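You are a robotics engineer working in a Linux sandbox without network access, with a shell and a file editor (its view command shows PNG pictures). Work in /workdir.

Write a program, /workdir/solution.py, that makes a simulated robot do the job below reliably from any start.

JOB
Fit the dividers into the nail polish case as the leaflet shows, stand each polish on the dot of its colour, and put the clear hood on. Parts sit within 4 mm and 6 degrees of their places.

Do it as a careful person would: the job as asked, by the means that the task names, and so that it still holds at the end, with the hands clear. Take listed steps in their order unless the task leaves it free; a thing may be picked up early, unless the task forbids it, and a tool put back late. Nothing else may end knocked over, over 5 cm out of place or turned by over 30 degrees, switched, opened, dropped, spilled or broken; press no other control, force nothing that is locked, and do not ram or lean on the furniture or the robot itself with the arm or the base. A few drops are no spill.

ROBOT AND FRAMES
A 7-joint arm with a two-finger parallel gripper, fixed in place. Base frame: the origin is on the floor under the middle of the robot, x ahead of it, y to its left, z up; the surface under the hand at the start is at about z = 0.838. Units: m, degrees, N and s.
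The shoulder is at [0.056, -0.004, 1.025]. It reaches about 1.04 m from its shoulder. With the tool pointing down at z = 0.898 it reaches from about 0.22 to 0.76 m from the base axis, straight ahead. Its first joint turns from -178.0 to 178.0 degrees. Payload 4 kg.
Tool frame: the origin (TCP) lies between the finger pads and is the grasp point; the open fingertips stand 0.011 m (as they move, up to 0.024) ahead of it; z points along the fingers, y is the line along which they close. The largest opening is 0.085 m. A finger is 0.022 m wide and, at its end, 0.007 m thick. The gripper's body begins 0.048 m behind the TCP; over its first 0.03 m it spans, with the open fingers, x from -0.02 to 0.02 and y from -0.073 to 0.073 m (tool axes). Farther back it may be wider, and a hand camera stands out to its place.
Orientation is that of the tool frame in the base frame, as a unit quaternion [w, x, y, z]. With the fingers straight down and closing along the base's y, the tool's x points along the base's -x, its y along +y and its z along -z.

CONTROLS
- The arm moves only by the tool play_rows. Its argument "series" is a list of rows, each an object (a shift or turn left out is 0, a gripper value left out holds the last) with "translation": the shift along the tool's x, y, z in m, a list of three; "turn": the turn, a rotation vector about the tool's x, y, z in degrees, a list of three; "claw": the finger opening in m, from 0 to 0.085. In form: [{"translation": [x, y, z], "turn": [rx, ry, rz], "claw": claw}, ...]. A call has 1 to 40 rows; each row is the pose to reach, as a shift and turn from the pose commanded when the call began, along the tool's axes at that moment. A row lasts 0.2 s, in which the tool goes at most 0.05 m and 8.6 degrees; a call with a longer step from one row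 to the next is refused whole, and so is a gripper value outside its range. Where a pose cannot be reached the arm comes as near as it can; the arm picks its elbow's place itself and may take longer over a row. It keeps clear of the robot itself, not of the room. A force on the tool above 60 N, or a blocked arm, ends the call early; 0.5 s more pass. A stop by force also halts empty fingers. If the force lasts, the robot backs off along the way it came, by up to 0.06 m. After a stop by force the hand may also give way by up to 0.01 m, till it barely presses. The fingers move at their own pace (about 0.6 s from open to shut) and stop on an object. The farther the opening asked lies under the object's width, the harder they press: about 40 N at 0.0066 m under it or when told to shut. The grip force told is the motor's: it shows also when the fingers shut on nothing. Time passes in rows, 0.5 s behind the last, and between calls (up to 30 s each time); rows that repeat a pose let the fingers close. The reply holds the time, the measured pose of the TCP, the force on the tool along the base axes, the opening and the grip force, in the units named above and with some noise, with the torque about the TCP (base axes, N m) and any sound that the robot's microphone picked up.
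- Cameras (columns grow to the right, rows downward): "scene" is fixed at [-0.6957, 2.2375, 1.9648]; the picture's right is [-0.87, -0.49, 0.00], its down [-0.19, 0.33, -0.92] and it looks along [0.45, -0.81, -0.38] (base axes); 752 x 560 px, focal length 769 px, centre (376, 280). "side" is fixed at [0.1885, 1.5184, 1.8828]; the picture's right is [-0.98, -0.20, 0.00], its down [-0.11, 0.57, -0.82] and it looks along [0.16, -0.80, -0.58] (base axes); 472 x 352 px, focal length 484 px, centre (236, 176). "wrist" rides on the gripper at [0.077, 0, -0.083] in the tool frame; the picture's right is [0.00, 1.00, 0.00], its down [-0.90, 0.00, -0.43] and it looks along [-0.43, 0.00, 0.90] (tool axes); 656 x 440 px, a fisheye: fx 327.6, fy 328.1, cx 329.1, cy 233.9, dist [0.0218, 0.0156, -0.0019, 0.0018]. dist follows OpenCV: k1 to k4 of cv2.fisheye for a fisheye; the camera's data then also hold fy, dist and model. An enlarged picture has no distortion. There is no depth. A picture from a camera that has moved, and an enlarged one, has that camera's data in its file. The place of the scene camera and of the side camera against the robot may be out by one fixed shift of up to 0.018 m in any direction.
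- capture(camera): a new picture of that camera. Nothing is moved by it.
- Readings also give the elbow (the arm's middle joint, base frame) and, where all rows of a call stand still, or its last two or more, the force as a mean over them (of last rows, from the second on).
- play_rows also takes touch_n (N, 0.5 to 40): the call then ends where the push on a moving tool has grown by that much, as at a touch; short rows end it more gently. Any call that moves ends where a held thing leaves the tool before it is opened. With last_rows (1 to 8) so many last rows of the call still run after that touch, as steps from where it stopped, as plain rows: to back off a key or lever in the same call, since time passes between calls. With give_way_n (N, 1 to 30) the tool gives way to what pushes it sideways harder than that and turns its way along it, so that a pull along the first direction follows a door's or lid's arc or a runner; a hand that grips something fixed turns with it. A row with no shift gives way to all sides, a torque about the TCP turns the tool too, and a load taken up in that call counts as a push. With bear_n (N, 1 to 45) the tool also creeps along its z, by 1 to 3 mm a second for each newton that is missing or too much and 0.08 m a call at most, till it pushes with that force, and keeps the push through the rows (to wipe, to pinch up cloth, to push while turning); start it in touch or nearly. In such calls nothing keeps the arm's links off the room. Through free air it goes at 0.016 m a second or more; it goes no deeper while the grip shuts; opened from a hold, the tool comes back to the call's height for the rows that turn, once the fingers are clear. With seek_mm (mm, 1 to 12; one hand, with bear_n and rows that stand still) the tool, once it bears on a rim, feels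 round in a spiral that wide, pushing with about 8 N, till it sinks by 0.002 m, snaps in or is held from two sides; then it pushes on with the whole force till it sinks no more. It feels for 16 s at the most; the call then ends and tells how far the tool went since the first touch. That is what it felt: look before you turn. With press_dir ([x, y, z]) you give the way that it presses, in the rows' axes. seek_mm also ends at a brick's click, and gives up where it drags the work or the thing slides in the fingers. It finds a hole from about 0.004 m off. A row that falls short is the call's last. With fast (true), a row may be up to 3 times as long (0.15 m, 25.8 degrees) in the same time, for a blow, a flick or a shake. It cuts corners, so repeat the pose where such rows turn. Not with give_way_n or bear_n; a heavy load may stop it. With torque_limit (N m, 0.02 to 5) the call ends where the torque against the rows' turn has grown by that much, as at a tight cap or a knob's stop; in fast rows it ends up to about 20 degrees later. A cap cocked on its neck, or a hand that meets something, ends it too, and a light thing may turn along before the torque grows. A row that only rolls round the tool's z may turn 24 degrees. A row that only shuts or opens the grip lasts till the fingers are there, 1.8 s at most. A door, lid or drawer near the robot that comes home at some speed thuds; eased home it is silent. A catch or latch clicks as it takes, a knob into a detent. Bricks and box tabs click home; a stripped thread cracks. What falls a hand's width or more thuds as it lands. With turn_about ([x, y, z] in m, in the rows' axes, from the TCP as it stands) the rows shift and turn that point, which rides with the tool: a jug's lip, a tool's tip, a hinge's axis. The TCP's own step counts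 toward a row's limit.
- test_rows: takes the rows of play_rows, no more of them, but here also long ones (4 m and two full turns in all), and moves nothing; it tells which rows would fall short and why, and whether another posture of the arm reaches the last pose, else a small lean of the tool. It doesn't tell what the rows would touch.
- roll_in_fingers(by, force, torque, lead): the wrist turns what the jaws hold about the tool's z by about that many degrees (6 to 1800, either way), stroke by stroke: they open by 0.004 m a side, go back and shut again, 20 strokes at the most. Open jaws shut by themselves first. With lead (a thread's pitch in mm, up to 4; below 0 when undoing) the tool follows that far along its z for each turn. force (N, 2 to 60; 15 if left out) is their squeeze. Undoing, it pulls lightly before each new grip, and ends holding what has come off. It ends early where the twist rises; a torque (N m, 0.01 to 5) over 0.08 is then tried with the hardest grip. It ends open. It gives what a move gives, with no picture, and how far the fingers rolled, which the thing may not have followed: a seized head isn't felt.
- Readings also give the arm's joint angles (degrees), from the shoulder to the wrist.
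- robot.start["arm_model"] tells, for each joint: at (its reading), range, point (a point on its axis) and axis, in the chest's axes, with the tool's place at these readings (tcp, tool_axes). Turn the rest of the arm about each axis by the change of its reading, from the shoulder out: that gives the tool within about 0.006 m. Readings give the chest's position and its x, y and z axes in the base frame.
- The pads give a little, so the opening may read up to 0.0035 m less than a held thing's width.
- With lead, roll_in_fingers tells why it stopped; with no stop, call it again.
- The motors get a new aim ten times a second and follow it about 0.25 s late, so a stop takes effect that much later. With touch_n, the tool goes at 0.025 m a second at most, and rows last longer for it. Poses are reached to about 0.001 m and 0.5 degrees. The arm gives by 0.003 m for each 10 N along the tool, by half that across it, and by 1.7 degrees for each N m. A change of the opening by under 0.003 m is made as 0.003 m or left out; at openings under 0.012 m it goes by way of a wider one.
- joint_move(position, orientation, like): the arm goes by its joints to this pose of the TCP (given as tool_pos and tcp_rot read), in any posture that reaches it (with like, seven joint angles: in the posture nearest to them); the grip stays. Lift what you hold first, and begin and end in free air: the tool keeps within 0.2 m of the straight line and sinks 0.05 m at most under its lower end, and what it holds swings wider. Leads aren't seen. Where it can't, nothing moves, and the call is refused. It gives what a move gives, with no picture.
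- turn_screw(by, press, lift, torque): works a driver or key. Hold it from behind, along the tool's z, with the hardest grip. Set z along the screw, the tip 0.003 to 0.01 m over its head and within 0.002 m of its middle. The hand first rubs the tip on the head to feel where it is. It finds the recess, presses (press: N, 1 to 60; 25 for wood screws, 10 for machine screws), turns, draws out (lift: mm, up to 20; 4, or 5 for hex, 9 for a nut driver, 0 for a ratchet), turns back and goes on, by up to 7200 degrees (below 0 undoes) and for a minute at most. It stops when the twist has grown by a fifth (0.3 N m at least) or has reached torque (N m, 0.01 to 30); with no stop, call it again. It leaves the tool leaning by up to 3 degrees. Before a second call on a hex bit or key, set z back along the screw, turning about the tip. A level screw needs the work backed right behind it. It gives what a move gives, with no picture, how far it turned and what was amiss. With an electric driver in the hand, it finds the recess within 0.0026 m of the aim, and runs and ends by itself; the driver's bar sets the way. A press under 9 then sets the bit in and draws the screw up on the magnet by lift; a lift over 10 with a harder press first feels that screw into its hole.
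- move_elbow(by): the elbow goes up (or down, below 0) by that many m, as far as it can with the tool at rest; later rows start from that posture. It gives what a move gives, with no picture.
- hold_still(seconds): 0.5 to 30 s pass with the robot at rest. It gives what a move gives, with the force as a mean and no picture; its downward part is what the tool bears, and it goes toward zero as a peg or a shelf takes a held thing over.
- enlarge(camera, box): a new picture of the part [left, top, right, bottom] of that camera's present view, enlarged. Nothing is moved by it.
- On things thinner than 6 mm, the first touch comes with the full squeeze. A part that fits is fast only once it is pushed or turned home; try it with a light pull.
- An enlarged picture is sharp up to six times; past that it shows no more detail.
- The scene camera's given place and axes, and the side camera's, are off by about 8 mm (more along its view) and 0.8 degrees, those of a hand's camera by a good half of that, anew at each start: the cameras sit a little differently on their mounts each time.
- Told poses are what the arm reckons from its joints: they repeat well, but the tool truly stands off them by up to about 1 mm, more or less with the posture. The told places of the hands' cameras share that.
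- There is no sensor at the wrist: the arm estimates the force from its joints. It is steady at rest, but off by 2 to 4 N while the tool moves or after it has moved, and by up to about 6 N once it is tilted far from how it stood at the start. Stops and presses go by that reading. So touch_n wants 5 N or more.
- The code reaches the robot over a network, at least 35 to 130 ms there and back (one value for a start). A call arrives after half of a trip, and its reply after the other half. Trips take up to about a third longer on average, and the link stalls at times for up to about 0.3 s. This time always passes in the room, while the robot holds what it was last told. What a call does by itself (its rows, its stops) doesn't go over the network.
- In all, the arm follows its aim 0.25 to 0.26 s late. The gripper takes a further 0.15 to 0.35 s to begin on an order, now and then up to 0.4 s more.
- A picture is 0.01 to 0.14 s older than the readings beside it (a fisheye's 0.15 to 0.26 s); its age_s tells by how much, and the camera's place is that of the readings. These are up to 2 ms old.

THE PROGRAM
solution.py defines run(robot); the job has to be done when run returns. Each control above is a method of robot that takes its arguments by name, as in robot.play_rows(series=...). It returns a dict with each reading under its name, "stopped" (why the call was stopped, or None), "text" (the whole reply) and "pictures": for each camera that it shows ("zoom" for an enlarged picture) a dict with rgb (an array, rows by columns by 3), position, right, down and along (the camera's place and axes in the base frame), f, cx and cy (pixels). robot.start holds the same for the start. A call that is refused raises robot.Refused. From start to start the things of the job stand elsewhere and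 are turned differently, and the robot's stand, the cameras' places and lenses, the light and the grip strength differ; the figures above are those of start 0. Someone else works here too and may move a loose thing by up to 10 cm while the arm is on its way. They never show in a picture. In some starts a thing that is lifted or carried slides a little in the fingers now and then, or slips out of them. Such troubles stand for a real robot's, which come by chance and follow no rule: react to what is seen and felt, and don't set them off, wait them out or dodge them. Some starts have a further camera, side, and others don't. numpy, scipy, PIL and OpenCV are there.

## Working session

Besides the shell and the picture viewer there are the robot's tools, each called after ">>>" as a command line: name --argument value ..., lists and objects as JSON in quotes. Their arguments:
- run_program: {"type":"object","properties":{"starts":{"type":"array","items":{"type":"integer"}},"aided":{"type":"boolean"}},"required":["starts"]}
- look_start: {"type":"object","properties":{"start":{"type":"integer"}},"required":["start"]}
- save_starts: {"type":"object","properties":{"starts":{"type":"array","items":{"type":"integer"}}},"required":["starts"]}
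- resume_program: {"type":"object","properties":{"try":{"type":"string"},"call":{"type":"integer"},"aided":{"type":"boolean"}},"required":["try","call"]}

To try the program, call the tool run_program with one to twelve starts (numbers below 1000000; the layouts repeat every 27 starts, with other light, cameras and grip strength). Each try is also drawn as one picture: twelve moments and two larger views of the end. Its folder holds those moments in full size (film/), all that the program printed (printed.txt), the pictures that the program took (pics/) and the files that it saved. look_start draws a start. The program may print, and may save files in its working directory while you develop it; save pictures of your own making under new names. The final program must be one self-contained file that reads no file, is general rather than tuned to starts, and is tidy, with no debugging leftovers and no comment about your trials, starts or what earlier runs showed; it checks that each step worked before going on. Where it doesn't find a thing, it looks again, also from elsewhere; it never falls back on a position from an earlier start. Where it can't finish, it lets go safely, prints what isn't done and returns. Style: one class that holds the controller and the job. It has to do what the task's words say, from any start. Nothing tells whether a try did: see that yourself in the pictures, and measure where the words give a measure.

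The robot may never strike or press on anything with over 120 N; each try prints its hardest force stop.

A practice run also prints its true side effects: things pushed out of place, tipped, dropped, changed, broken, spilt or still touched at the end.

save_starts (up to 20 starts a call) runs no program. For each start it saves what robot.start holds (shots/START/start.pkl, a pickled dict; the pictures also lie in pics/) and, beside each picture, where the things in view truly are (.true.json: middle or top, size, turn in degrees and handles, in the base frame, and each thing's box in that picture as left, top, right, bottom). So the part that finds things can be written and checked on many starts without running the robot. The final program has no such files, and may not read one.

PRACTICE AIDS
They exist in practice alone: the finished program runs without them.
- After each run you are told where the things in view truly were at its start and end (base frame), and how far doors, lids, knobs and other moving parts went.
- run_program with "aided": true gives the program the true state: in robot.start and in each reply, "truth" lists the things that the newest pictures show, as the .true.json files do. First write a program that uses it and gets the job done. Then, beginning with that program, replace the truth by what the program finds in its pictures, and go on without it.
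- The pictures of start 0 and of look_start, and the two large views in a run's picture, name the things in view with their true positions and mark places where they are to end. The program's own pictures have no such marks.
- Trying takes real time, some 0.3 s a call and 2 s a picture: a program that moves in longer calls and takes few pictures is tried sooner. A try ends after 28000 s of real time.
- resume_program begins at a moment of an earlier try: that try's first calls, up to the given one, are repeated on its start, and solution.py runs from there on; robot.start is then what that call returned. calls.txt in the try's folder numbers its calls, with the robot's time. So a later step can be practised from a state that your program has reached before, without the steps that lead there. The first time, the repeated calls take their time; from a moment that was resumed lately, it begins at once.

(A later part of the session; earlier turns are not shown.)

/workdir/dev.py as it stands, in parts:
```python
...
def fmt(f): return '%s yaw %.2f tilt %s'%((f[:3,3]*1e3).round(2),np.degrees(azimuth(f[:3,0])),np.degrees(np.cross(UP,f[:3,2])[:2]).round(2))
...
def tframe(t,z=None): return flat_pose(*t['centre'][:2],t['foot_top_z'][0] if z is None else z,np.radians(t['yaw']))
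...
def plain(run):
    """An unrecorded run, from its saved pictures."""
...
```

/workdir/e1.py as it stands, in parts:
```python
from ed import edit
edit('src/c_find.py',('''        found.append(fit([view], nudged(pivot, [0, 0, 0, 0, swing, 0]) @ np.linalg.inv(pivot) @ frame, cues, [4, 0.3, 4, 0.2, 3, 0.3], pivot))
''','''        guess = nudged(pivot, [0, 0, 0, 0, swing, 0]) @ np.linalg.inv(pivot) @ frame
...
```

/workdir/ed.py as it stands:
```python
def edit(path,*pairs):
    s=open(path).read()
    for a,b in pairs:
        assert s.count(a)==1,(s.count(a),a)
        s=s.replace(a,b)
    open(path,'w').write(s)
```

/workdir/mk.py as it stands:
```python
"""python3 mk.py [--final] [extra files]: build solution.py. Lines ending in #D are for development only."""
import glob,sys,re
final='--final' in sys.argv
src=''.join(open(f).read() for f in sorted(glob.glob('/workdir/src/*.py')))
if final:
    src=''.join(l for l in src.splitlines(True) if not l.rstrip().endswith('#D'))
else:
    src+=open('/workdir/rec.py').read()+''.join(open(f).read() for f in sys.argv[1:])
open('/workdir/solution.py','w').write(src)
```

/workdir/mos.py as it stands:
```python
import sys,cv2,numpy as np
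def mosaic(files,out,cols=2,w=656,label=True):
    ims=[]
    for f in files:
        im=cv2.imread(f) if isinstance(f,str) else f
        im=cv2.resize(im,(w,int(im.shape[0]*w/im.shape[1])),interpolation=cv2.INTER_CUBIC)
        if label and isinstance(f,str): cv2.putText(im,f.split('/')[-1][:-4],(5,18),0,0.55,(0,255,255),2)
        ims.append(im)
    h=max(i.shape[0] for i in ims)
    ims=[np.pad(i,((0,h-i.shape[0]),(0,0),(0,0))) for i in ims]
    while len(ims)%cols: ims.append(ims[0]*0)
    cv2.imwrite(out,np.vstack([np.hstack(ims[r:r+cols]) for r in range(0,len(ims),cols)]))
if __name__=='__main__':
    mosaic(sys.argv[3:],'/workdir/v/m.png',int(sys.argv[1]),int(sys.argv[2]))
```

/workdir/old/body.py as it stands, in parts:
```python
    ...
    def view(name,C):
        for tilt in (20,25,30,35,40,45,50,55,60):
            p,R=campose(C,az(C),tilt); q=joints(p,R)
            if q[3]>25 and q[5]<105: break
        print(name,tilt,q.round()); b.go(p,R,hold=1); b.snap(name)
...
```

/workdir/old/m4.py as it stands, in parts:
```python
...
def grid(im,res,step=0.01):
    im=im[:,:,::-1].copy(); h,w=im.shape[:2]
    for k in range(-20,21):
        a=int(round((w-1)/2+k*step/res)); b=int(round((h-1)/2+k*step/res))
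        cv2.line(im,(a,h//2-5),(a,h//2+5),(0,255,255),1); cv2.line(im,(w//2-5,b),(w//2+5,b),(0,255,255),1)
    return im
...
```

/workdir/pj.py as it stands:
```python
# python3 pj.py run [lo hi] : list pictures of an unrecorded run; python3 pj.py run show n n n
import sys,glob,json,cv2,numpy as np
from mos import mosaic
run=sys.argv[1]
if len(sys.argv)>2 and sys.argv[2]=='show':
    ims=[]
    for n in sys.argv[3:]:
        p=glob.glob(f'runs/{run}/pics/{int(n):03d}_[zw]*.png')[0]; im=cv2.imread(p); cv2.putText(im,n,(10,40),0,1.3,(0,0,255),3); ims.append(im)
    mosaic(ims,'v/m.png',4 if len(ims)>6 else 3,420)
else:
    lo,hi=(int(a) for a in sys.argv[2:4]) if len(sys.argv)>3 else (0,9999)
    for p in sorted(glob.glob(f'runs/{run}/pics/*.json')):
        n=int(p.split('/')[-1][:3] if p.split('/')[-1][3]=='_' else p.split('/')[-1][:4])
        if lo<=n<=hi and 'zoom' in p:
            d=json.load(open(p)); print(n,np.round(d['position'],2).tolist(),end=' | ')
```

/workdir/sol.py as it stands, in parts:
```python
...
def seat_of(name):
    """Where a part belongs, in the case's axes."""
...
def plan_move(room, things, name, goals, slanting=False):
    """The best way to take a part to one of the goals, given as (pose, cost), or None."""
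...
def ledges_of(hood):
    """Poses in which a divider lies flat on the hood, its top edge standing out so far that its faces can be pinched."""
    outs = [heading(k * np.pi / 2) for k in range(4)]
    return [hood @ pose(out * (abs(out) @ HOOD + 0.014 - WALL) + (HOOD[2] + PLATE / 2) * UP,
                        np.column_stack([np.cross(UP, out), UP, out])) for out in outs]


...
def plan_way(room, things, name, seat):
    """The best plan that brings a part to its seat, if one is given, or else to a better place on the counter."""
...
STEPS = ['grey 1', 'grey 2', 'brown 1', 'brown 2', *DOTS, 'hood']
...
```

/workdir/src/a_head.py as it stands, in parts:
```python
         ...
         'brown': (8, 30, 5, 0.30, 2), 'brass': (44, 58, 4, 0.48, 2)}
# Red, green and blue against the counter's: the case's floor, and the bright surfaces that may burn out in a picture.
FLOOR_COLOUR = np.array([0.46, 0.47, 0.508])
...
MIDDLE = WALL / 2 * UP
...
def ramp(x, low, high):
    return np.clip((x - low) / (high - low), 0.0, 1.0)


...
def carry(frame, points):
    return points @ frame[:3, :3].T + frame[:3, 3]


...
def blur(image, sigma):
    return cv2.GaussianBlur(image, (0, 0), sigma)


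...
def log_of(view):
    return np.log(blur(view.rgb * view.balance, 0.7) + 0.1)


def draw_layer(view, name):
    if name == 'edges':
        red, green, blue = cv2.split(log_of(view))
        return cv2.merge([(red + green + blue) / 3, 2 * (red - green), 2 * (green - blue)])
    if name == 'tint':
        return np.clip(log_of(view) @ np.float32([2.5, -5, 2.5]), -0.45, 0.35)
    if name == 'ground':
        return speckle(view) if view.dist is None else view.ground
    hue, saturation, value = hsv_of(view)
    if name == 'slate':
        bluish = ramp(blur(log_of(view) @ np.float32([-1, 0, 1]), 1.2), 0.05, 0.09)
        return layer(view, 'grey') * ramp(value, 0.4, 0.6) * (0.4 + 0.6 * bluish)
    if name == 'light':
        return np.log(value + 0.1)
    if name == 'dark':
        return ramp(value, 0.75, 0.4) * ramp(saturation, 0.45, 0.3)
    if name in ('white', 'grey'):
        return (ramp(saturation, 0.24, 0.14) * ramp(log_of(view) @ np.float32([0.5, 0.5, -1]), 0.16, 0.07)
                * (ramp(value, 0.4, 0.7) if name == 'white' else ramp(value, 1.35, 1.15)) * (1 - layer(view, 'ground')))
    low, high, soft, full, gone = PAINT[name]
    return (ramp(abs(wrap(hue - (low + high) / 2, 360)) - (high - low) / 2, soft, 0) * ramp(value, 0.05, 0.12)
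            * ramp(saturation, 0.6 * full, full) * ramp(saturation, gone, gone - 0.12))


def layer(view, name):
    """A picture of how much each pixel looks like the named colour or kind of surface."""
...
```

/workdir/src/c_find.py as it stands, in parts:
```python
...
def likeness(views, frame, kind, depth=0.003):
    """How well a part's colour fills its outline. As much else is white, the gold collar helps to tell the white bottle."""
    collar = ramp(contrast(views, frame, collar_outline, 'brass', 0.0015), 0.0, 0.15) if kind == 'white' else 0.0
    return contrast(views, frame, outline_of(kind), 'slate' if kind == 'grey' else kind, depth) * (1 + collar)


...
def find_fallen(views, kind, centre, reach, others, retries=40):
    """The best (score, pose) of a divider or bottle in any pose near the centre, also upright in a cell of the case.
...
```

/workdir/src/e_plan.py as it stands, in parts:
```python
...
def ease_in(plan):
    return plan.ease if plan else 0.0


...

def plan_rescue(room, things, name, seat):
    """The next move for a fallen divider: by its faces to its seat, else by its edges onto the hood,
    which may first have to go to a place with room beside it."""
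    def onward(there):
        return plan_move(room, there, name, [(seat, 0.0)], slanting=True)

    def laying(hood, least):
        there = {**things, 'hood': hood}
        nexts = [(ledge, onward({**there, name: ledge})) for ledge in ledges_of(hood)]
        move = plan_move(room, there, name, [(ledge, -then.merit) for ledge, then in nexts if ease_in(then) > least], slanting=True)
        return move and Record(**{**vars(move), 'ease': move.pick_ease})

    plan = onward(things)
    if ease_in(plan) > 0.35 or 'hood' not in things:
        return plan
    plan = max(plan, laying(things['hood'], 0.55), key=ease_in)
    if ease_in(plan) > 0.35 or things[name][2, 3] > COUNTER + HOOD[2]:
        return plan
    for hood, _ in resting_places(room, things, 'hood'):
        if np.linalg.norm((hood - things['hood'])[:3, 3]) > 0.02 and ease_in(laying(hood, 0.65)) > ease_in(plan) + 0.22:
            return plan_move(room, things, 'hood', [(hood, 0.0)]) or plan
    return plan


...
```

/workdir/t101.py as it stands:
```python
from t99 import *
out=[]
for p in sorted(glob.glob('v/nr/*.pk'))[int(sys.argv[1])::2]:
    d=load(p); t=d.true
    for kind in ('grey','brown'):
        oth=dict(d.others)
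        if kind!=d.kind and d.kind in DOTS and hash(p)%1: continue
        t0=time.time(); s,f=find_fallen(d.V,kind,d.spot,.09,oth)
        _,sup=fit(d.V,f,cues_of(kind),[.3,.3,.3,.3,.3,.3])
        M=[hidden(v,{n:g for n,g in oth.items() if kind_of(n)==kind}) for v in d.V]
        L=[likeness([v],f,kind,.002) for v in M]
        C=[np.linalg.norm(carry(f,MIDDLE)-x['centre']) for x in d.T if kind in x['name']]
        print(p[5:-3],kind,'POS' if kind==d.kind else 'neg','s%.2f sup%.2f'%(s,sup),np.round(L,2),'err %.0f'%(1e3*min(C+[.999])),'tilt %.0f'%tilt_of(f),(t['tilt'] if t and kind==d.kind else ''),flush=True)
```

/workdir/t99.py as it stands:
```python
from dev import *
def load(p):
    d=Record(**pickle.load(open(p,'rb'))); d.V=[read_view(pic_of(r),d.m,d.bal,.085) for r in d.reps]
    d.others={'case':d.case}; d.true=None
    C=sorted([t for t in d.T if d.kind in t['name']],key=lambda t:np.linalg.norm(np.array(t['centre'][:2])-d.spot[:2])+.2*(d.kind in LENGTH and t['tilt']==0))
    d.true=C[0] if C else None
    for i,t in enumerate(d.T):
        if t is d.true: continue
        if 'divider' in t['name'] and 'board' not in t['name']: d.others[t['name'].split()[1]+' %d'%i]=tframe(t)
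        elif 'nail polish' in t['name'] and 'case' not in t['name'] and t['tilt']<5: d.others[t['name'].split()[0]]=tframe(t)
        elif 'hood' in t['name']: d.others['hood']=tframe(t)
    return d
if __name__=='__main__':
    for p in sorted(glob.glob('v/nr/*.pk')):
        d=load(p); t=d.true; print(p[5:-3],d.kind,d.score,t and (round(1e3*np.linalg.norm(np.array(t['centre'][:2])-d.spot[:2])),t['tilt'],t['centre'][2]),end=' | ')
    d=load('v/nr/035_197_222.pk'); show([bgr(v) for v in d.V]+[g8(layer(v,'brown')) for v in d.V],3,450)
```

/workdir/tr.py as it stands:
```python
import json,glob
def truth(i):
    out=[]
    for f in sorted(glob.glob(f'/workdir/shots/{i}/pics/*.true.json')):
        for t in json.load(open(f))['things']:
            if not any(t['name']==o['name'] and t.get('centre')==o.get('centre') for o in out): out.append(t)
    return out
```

View /workdir/v/m.png

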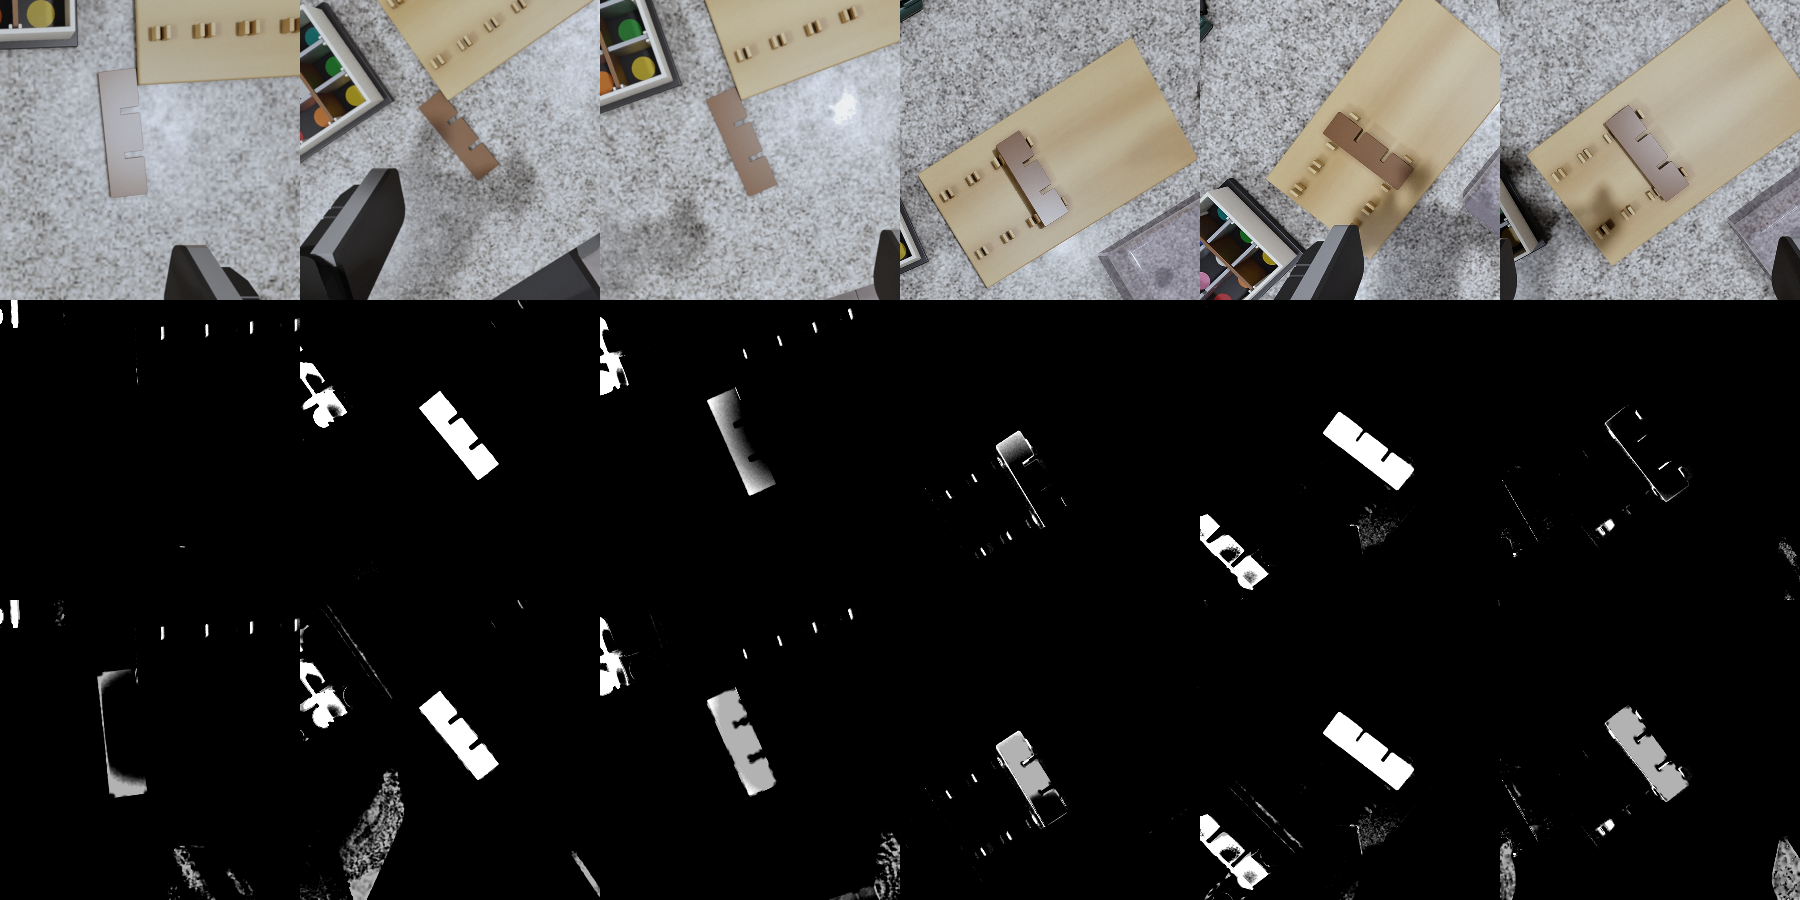

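```bash
cd /workdir && cat > t111.py <<'E'
from t99 import *
J=plain('036_start204'); V=[J.view(n) for n in (253,256,258)]
oth={'case':J.case,**{n:J.case@seat_of(n) for n in ('grey 1','grey 2','brown 1')}}
for spot in ([.39,-.12,.84],[.40,-.11,.84],[.38,-.12,.84]):
    s,f=find_fallen(V,'brown',np.array(spot),.09,oth); print(round(s,2),fmt(f),carry(f,MIDDLE))
E
python3 t111.py; python3 - <<'E'
from ed import edit
edit('src/a_head.py',
("""    if name == 'light':
""","""    if name == 'tan':
        red, green, blue = cv2.split(blur(log_of(view), 1.5))
        glaring = ramp(red - green, 0.015, 0.04) * ramp(red - 2 * green + blue, 0.0, 0.02) * ramp(red + green - 2 * blue, -0.02, 0.02)
        return np.maximum(layer(view, 'brown'), 0.7 * glaring * ramp(saturation, 0.35, 0.3) * (1 - layer(view, 'ground')))
    if name == 'light':
"""),
("""# Red, green and blue against""","""# The layers that show a divider however it lies.
SHEEN = {'grey': 'slate', 'brown': 'tan'}
# Red, green and blue against"""))
s=open('src/c_find.py').read(); assert s.count("'slate' if kind == 'grey' else kind")==2
open('src/c_find.py','w').write(s.replace("'slate' if kind == 'grey' else kind","SHEEN.get(kind, kind)"))
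edit('t99.py',("d.others[t['name'].split()[1]+' %d'%i]=tframe(t)","d.others[t['name'].split()[1]+' %d'%i]=tframe(t)"))
E
python3 t111.py; export OMP_NUM_THREADS=1; (timeout 550 python3 t101.py 0 > v/a0.txt &  timeout 550 python3 t101.py 1 > v/a1.txt; wait); cat v/a0.txt v/a1.txt | grep "brown POS" | sort -k4 | head -12; cat v/a0.txt v/a1.txt | grep "brown neg" | sort -k4 | tail -8
```

```text
0.47 [ 405.33 -134.46  841.15] yaw 4.88 tilt [-56.8   -4.84] [ 0.40389487 -0.11760808  0.83945164]
0.13 [ 401.97 -102.64  839.65] yaw 4.23 tilt [17.23 -0.86] [ 0.40171727 -0.10774625  0.85586074]
0.13 [ 400.95 -113.51  872.86] yaw 4.53 tilt [-18.57   2.17] [ 0.40159546 -0.10799984  0.85679001]
0.57 [ 405.04 -134.5   836.98] yaw 4.85 tilt [-56.83  -4.83] [ 0.40360441 -0.11763673  0.83861041]
0.57 [ 405.   -134.19  836.16] yaw 4.89 tilt [-56.44  -4.83] [ 0.4035687  -0.11744038  0.83870439]
0.57 [ 404.99 -134.24  836.45] yaw -175.11 tilt [-56.52  -4.83] [ 0.4035596  -0.11746727  0.83884859]
035_197_311 brown POS s0.36 sup0.80 [0.31 0.62 0.16] err 1 tilt 90 90
035_197_381 brown POS s0.37 sup0.76 [0.46 0.6  0.16] err 1 tilt 92 90
035_197_234 brown POS s0.37 sup0.80 [0.41 0.43 0.42] err 1 tilt 180 0
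035_197_375 brown POS s0.37 sup0.84 [0.38 0.43 0.38] err 1 tilt 0 0
035_197_305 brown POS s0.39 sup0.82 [0.45 0.45 0.38] err 1 tilt 180 0
035_197_240 brown POS s0.39 sup0.86 [0.31 0.62 0.18] err 0 tilt 90 90
035_201_77 brown POS s0.42 sup0.87 [0.48 0.55 0.23] err 1 tilt 1 0
034_190_254 brown POS s0.49 sup0.82 [0.12 0.7  0.62] err 1 tilt 87 90
035_197_299 brown POS s0.51 sup0.83 [0.25 0.87 0.33] err 0 tilt 86 90
035_201_213 brown POS s0.51 sup0.90 [0.54 0.56 0.43] err 1 tilt 0 0
034_193_305 brown POS s0.51 sup0.93 [0.51 0.61 0.36] err 1 tilt 1 0
035_197_434 brown POS s0.52 sup0.84 [0.33 0.87 0.3 ] err 0 tilt 89 90
035_199_700 brown neg s0.08 sup0.38 [0.05 0.32 0.08] err 109 tilt 126 
034_191_204 brown neg s0.09 sup0.53 [ 0.15  0.26 -0.02] err 27 tilt 179 
035_199_142 brown neg s0.10 sup0.49 [0.21 0.21 0.22] err 27 tilt 174 
035_199_820 brown neg s0.10 sup0.65 [ 0.21 -0.   -0.09] err 76 tilt 155 
034_191_228 brown neg s0.15 sup0.77 [0.2  0.28 0.26] err 3 tilt 168 
035_200_668 brown neg s0.18 sup0.63 [0.31 0.21 0.04] err 65 tilt 97 
034_190_138 brown neg s0.24 sup0.74 [0.17 0.24 0.46] err 4 tilt 169 
034_194_190 brown neg s0.32 sup0.70 [0.4  0.25 0.44] err 5 tilt 170 
```

```bash
cd /workdir && cat t34.py | head -30; ls v/room*.pk | wc -l; cat > t112.py <<'E'
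from dev import *
for i in range(int(sys.argv[1]),27,2):
    p=f'v/room{i}.pk'
    if not os.path.exists(p): continue
    X=pickle.load(open(p,'rb')); room,th=X[0],dict(X[1])
    if not hasattr(room,'fixed'): room.fixed={}
    row=room.row; back=lambda p:(p-row[:3,3])@row[:3,1]; front=np.percentile(back(room.grid)[room.counter],.5)
    for n in STEPS[:3]: th[n]=th['case']@seat_of(n)
    pl=plan_way(room,th,'hood',None); th['hood']=pl.goal; seat=th['case']@seat_of('brown 2')
    o=[]
    for L in ledges_of(th['hood']):
        q=plan_move(room,{**th,'brown 2':L},'brown 2',[(seat,0)],slanting=True)
        if q: o.append('%.0f:e%.2f m%.1f'%(1e3*(back(carry(L,MIDDLE))-front),q.ease,q.merit))
    print(i,'front %.2f'%front,'hood',carry(np.linalg.inv(row),pl.goal[:3,3])[:2].round(2),o,flush=True)
E
export OMP_NUM_THREADS=1; (timeout 550 python3 t112.py 0 &  timeout 550 python3 t112.py 1; wait)
```

```text
from dev import *
import builtins
def ptext(p,th):
    t=th[p.name]@p.pick@p.grasp.tool; g=p.goal@p.put@p.grasp.tool
    ti=lambda t:np.degrees(np.arccos(min(1,-t[2,2])))
    return ("SLANT " if abs(p.rise[:2]).sum()>1e-4 else "")+'e%.2f w%d lean %d>%d q7 %d>%d'%(p.ease,p.grasp.width*1e3,round(ti(t)),round(ti(g)),joints_for(t)[6],joints_for(g)[6])
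sol.note=lambda *a:None; sol.plan_text=ptext
def dry(i,room,th,row,verbose=False):
    F=Fitter.__new__(Fitter); F.room,F.things,F.row,F.seated,F.held=room,dict(th),row,{},None
    cur=eye_pose(level(carry(row,np.array([-.42,.07,0])),1.27),0,30); out=[]
    for name in STEPS:
        for k in range(5):
            if name not in F.things: out.append(name+' MISSING'); break
            try: p=F.next_move(name)
            except RuntimeError as e: out.append(name+' NO PLAN'); del F.things[name]; break
            r=rise_of(p.name)*UP; a=shifted(F.things[p.name]@p.pick@p.grasp.tool,p.rise); b=shifted(p.goal@p.put@p.grasp.tool,r)
            e1,_=plan_route(room,F.things,cur,a,hand_balls(p.grasp.width+.04))
            txt=ptext(p,F.things); tilt=tilt_of(F.things[p.name])
            del F.things[p.name]
            c=thing_balls(p.name); balls=np.vstack([hand_balls(p.grasp.width),np.column_stack([carry(np.linalg.inv(p.grasp.tool),c[:,:3]),c[:,3]])])
            e2,_=plan_route(room,F.things,a,b,balls); cur=b; F.things[p.name]=p.goal
            if verbose or p.ease<.9 or min(e1,e2)<.6 or (not p.seats and p.name!='hood'):
                out.append('%s(t%d)%s %s routes %.2f %.2f'%(p.name,tilt,'' if p.seats else '>aside t%d'%tilt_of(p.goal),txt,e1,e2))
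            if p.seats: F.seated[name]=seat_of(name); break
        else: out.append(name+' LOOPS')
    print(i,' | '.join(out),flush=True)
if __name__=='__main__':
    for i in sys.argv[1:]:
        if '_' in i: J=job(i); dry(i,J.room,J.th,J.row)
        else:
27Traceback (most recent call last):
  File "/workdir/t112.py", line 7, in <module>
    row=room.row; back=lambda p:(p-row[:3,3])@row[:3,1]; front=np.percentile(back(room.grid)[room.counter],.5)
        ^^^^^^^^
AttributeError: 'types.SimpleNamespace' object has no attribute 'row'
Traceback (most recent call last):
  File "/workdir/t112.py", line 7, in <module>
    row=room.row; back=lambda p:(p-row[:3,3])@row[:3,1]; front=np.percentile(back(room.grid)[room.counter],.5)
        ^^^^^^^^
AttributeError: 'types.SimpleNamespace' object has no attribute 'row'
```

```bash
cd /workdir && tail -4 t34.py; sed -i "s/    if not hasattr(room,'fixed'): room.fixed={}/    room.fixed={}; room.row=X[2]/" t112.py; export OMP_NUM_THREADS=1; (timeout 550 python3 t112.py 0 &  timeout 550 python3 t112.py 1; wait)
```

```text
    for i in sys.argv[1:]:
        if '_' in i: J=job(i); dry(i,J.room,J.th,J.row)
        else:
            d=pickle.load(open(f'v/room{i}.pk','rb')); dry(i,*d[:3])
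0 front -0.35 hood [ 0.29 -0.25] ['104:e1.02 m16.1', '33:e1.02 m16.1']
1 front -0.35 hood [ 0.35 -0.19] ['158:e1.02 m16.1', '99:e1.02 m16.2']
2 front -0.35 hood [ 0.25 -0.2 ] ['150:e1.02 m15.9', '81:e0.67 m12.3']
3 front -0.35 hood [ 0.35 -0.25] ['90:e1.02 m16.2', '33:e1.02 m16.2']
4 front -0.35 hood [ 0.29 -0.18] ['167:e1.02 m16.0', '105:e1.02 m16.1']
6 front -0.33 hood [ 0.38 -0.19] ['130:e1.02 m14.5', '75:e1.02 m16.1']
5 front -0.34 hood [ 0.34 -0.22] ['112:e0.76 m13.2', '64:e1.02 m16.1']
7 front -0.35 hood [ 0.13 -0.2 ] ['140:e0.76 m13.1', '81:e0.53 m7.8']
8 front -0.35 hood [ 0.37 -0.25] ['91:e1.02 m14.5', '33:e1.02 m16.3']
9 front -0.36 hood [ 0.34 -0.28] ['89:e1.02 m14.5', '21:e1.02 m16.1']
10 front -0.35 hood [ 0.29 -0.24] ['124:e1.02 m16.0', '46:e0.67 m12.3']
12 front -0.34 hood [ 0.35 -0.13] ['205:e1.02 m16.1', '147:e1.02 m16.1']
11 front -0.34 hood [ 0.38 -0.19] ['142:e1.02 m16.1', '87:e1.02 m16.1']
14 front -0.35 hood [ 0.26 -0.2 ] ['147:e1.02 m16.1', '87:e1.02 m16.2']
13 front -0.36 hood [ 0.28 -0.25] ['122:e1.02 m15.7', '46:e1.02 m15.8']
16 front -0.35 hood [ 0.16 -0.22] ['127:e0.26 m3.2', '149:e0.53 m9.4']
18 front -0.35 hood [ 0.41 -0.23] ['123:e1.02 m14.3', '57:e1.02 m16.4']
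15 front -0.35 hood [ 0.38 -0.23] ['119:e1.02 m14.5', '57:e1.02 m16.2']
17 front -0.35 hood [-0.42 -0.23] ['135:e1.02 m16.1']
20 front -0.34 hood [ 0.37 -0.19] ['139:e1.02 m16.2', '81:e1.02 m16.2']
22 front -0.35 hood [ 0.31 -0.23] ['126:e1.02 m14.5', '62:e1.02 m16.3']
19 front -0.36 hood [ 0.22 -0.24] ['126:e1.00 m16.1', '57:e0.71 m12.7']
21 front -0.35 hood [ 0.34 -0.23] ['122:e1.02 m16.1', '63:e1.02 m16.1']
24 front -0.35 hood [ 0.36 -0.19] ['162:e1.02 m16.1', '98:e1.02 m16.2']
23 front -0.34 hood [ 0.37 -0.24] ['97:e1.02 m16.1', '33:e1.02 m16.2']
26 front -0.34 hood [ 0.3  -0.23] ['120:e1.02 m16.1', '51:e1.02 m16.2']
25 front -0.35 hood [ 0.43 -0.24] ['102:e0.76 m13.2', '45:e0.93 m13.8']
```

```bash
cd /workdir && python3 - <<'E'
from ed import edit
edit('src/e_plan.py',
("""def plan_rescue(room, things, name, seat):""","""def brink_cost(room, frame):
    \"\"\"The cost of handling a part so near the counter's front edge that it could fall to the floor.\"\"\"
    away = room.row[:3, 1]
    return 7 * ramp(frame[:3, 3] @ away - np.percentile(room.grid[room.counter] @ away, 0.5), 0.13, 0.06)


def plan_rescue(room, things, name, seat):"""),
("""        move = plan_move(room, there, name, [(ledge, -then.merit) for ledge, then in nexts if ease_in(then) > least], slanting=True)
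""","""        goals = [(ledge, brink_cost(room, ledge) - then.merit) for ledge, then in nexts if ease_in(then) > least]
        move = plan_move(room, there, name, goals, slanting=True)
"""))
E
cat drop.py x5.py; python3 mk.py drop.py x5.py && cp solution.py v/sol_037.py && python3 -c "import solution"
```

```text
import zlib
class DropRec(Rec):
    fuse=None
    def play_rows(s,**kw):
        rows=kw['series']; hit=s.fuse is not None and s.fuse<len(rows)
        if hit:
            rows=[dict(r) for r in rows[:s.fuse+4]]
            for r in rows[s.fuse:]: r['claw']=min(.085,s.width+.012)
            kw={**kw,'series':rows}; s.fuse=None
        elif s.fuse is not None: s.fuse-=len(rows)
        rep=s.r.play_rows(**kw); Rec.n+=1; s.save('play_rows',kw,rep)
        return {**rep,'grip_width':0.0} if hit else rep
class Dropper(Fitter):
    drops={}
    def set_fingers(self,opening):
        Fitter.set_fingers(self,opening)
        n=getattr(self,'picking',None)
        if n in self.drops and opening<self.pw:
            self.robot.fuse=self.drops.pop(n); self.robot.width=self.pw; note('FUSE',n,self.robot.fuse)
    def pick(self,plan):
        self.picking,self.pw=plan.name,plan.grasp.width
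        try: return Fitter.pick(self,plan)
        finally: self.picking=None
def rng_of(robot): return np.random.default_rng(zlib.crc32(robot.start['pictures']['wrist']['rgb'].tobytes()))
class Short(Dropper):
    def assemble(self):
        if self.row is None: self.find_work(); note('BALANCE',1/self.balance)
        if self.balance.min()<1/215:
            self.drops={}; return Dropper.assemble(self)
        self.survey()
        for name in STEPS[:4]: self.do_step(name)
def run(robot):
    np.set_printoptions(suppress=True,linewidth=200)
    rng=rng_of(robot); F=Short(DropRec(robot))
    F.drops={STEPS[k]:int(rng.integers(7,14)) for k in rng.permutation(4)[:3]}
    F.work()
```

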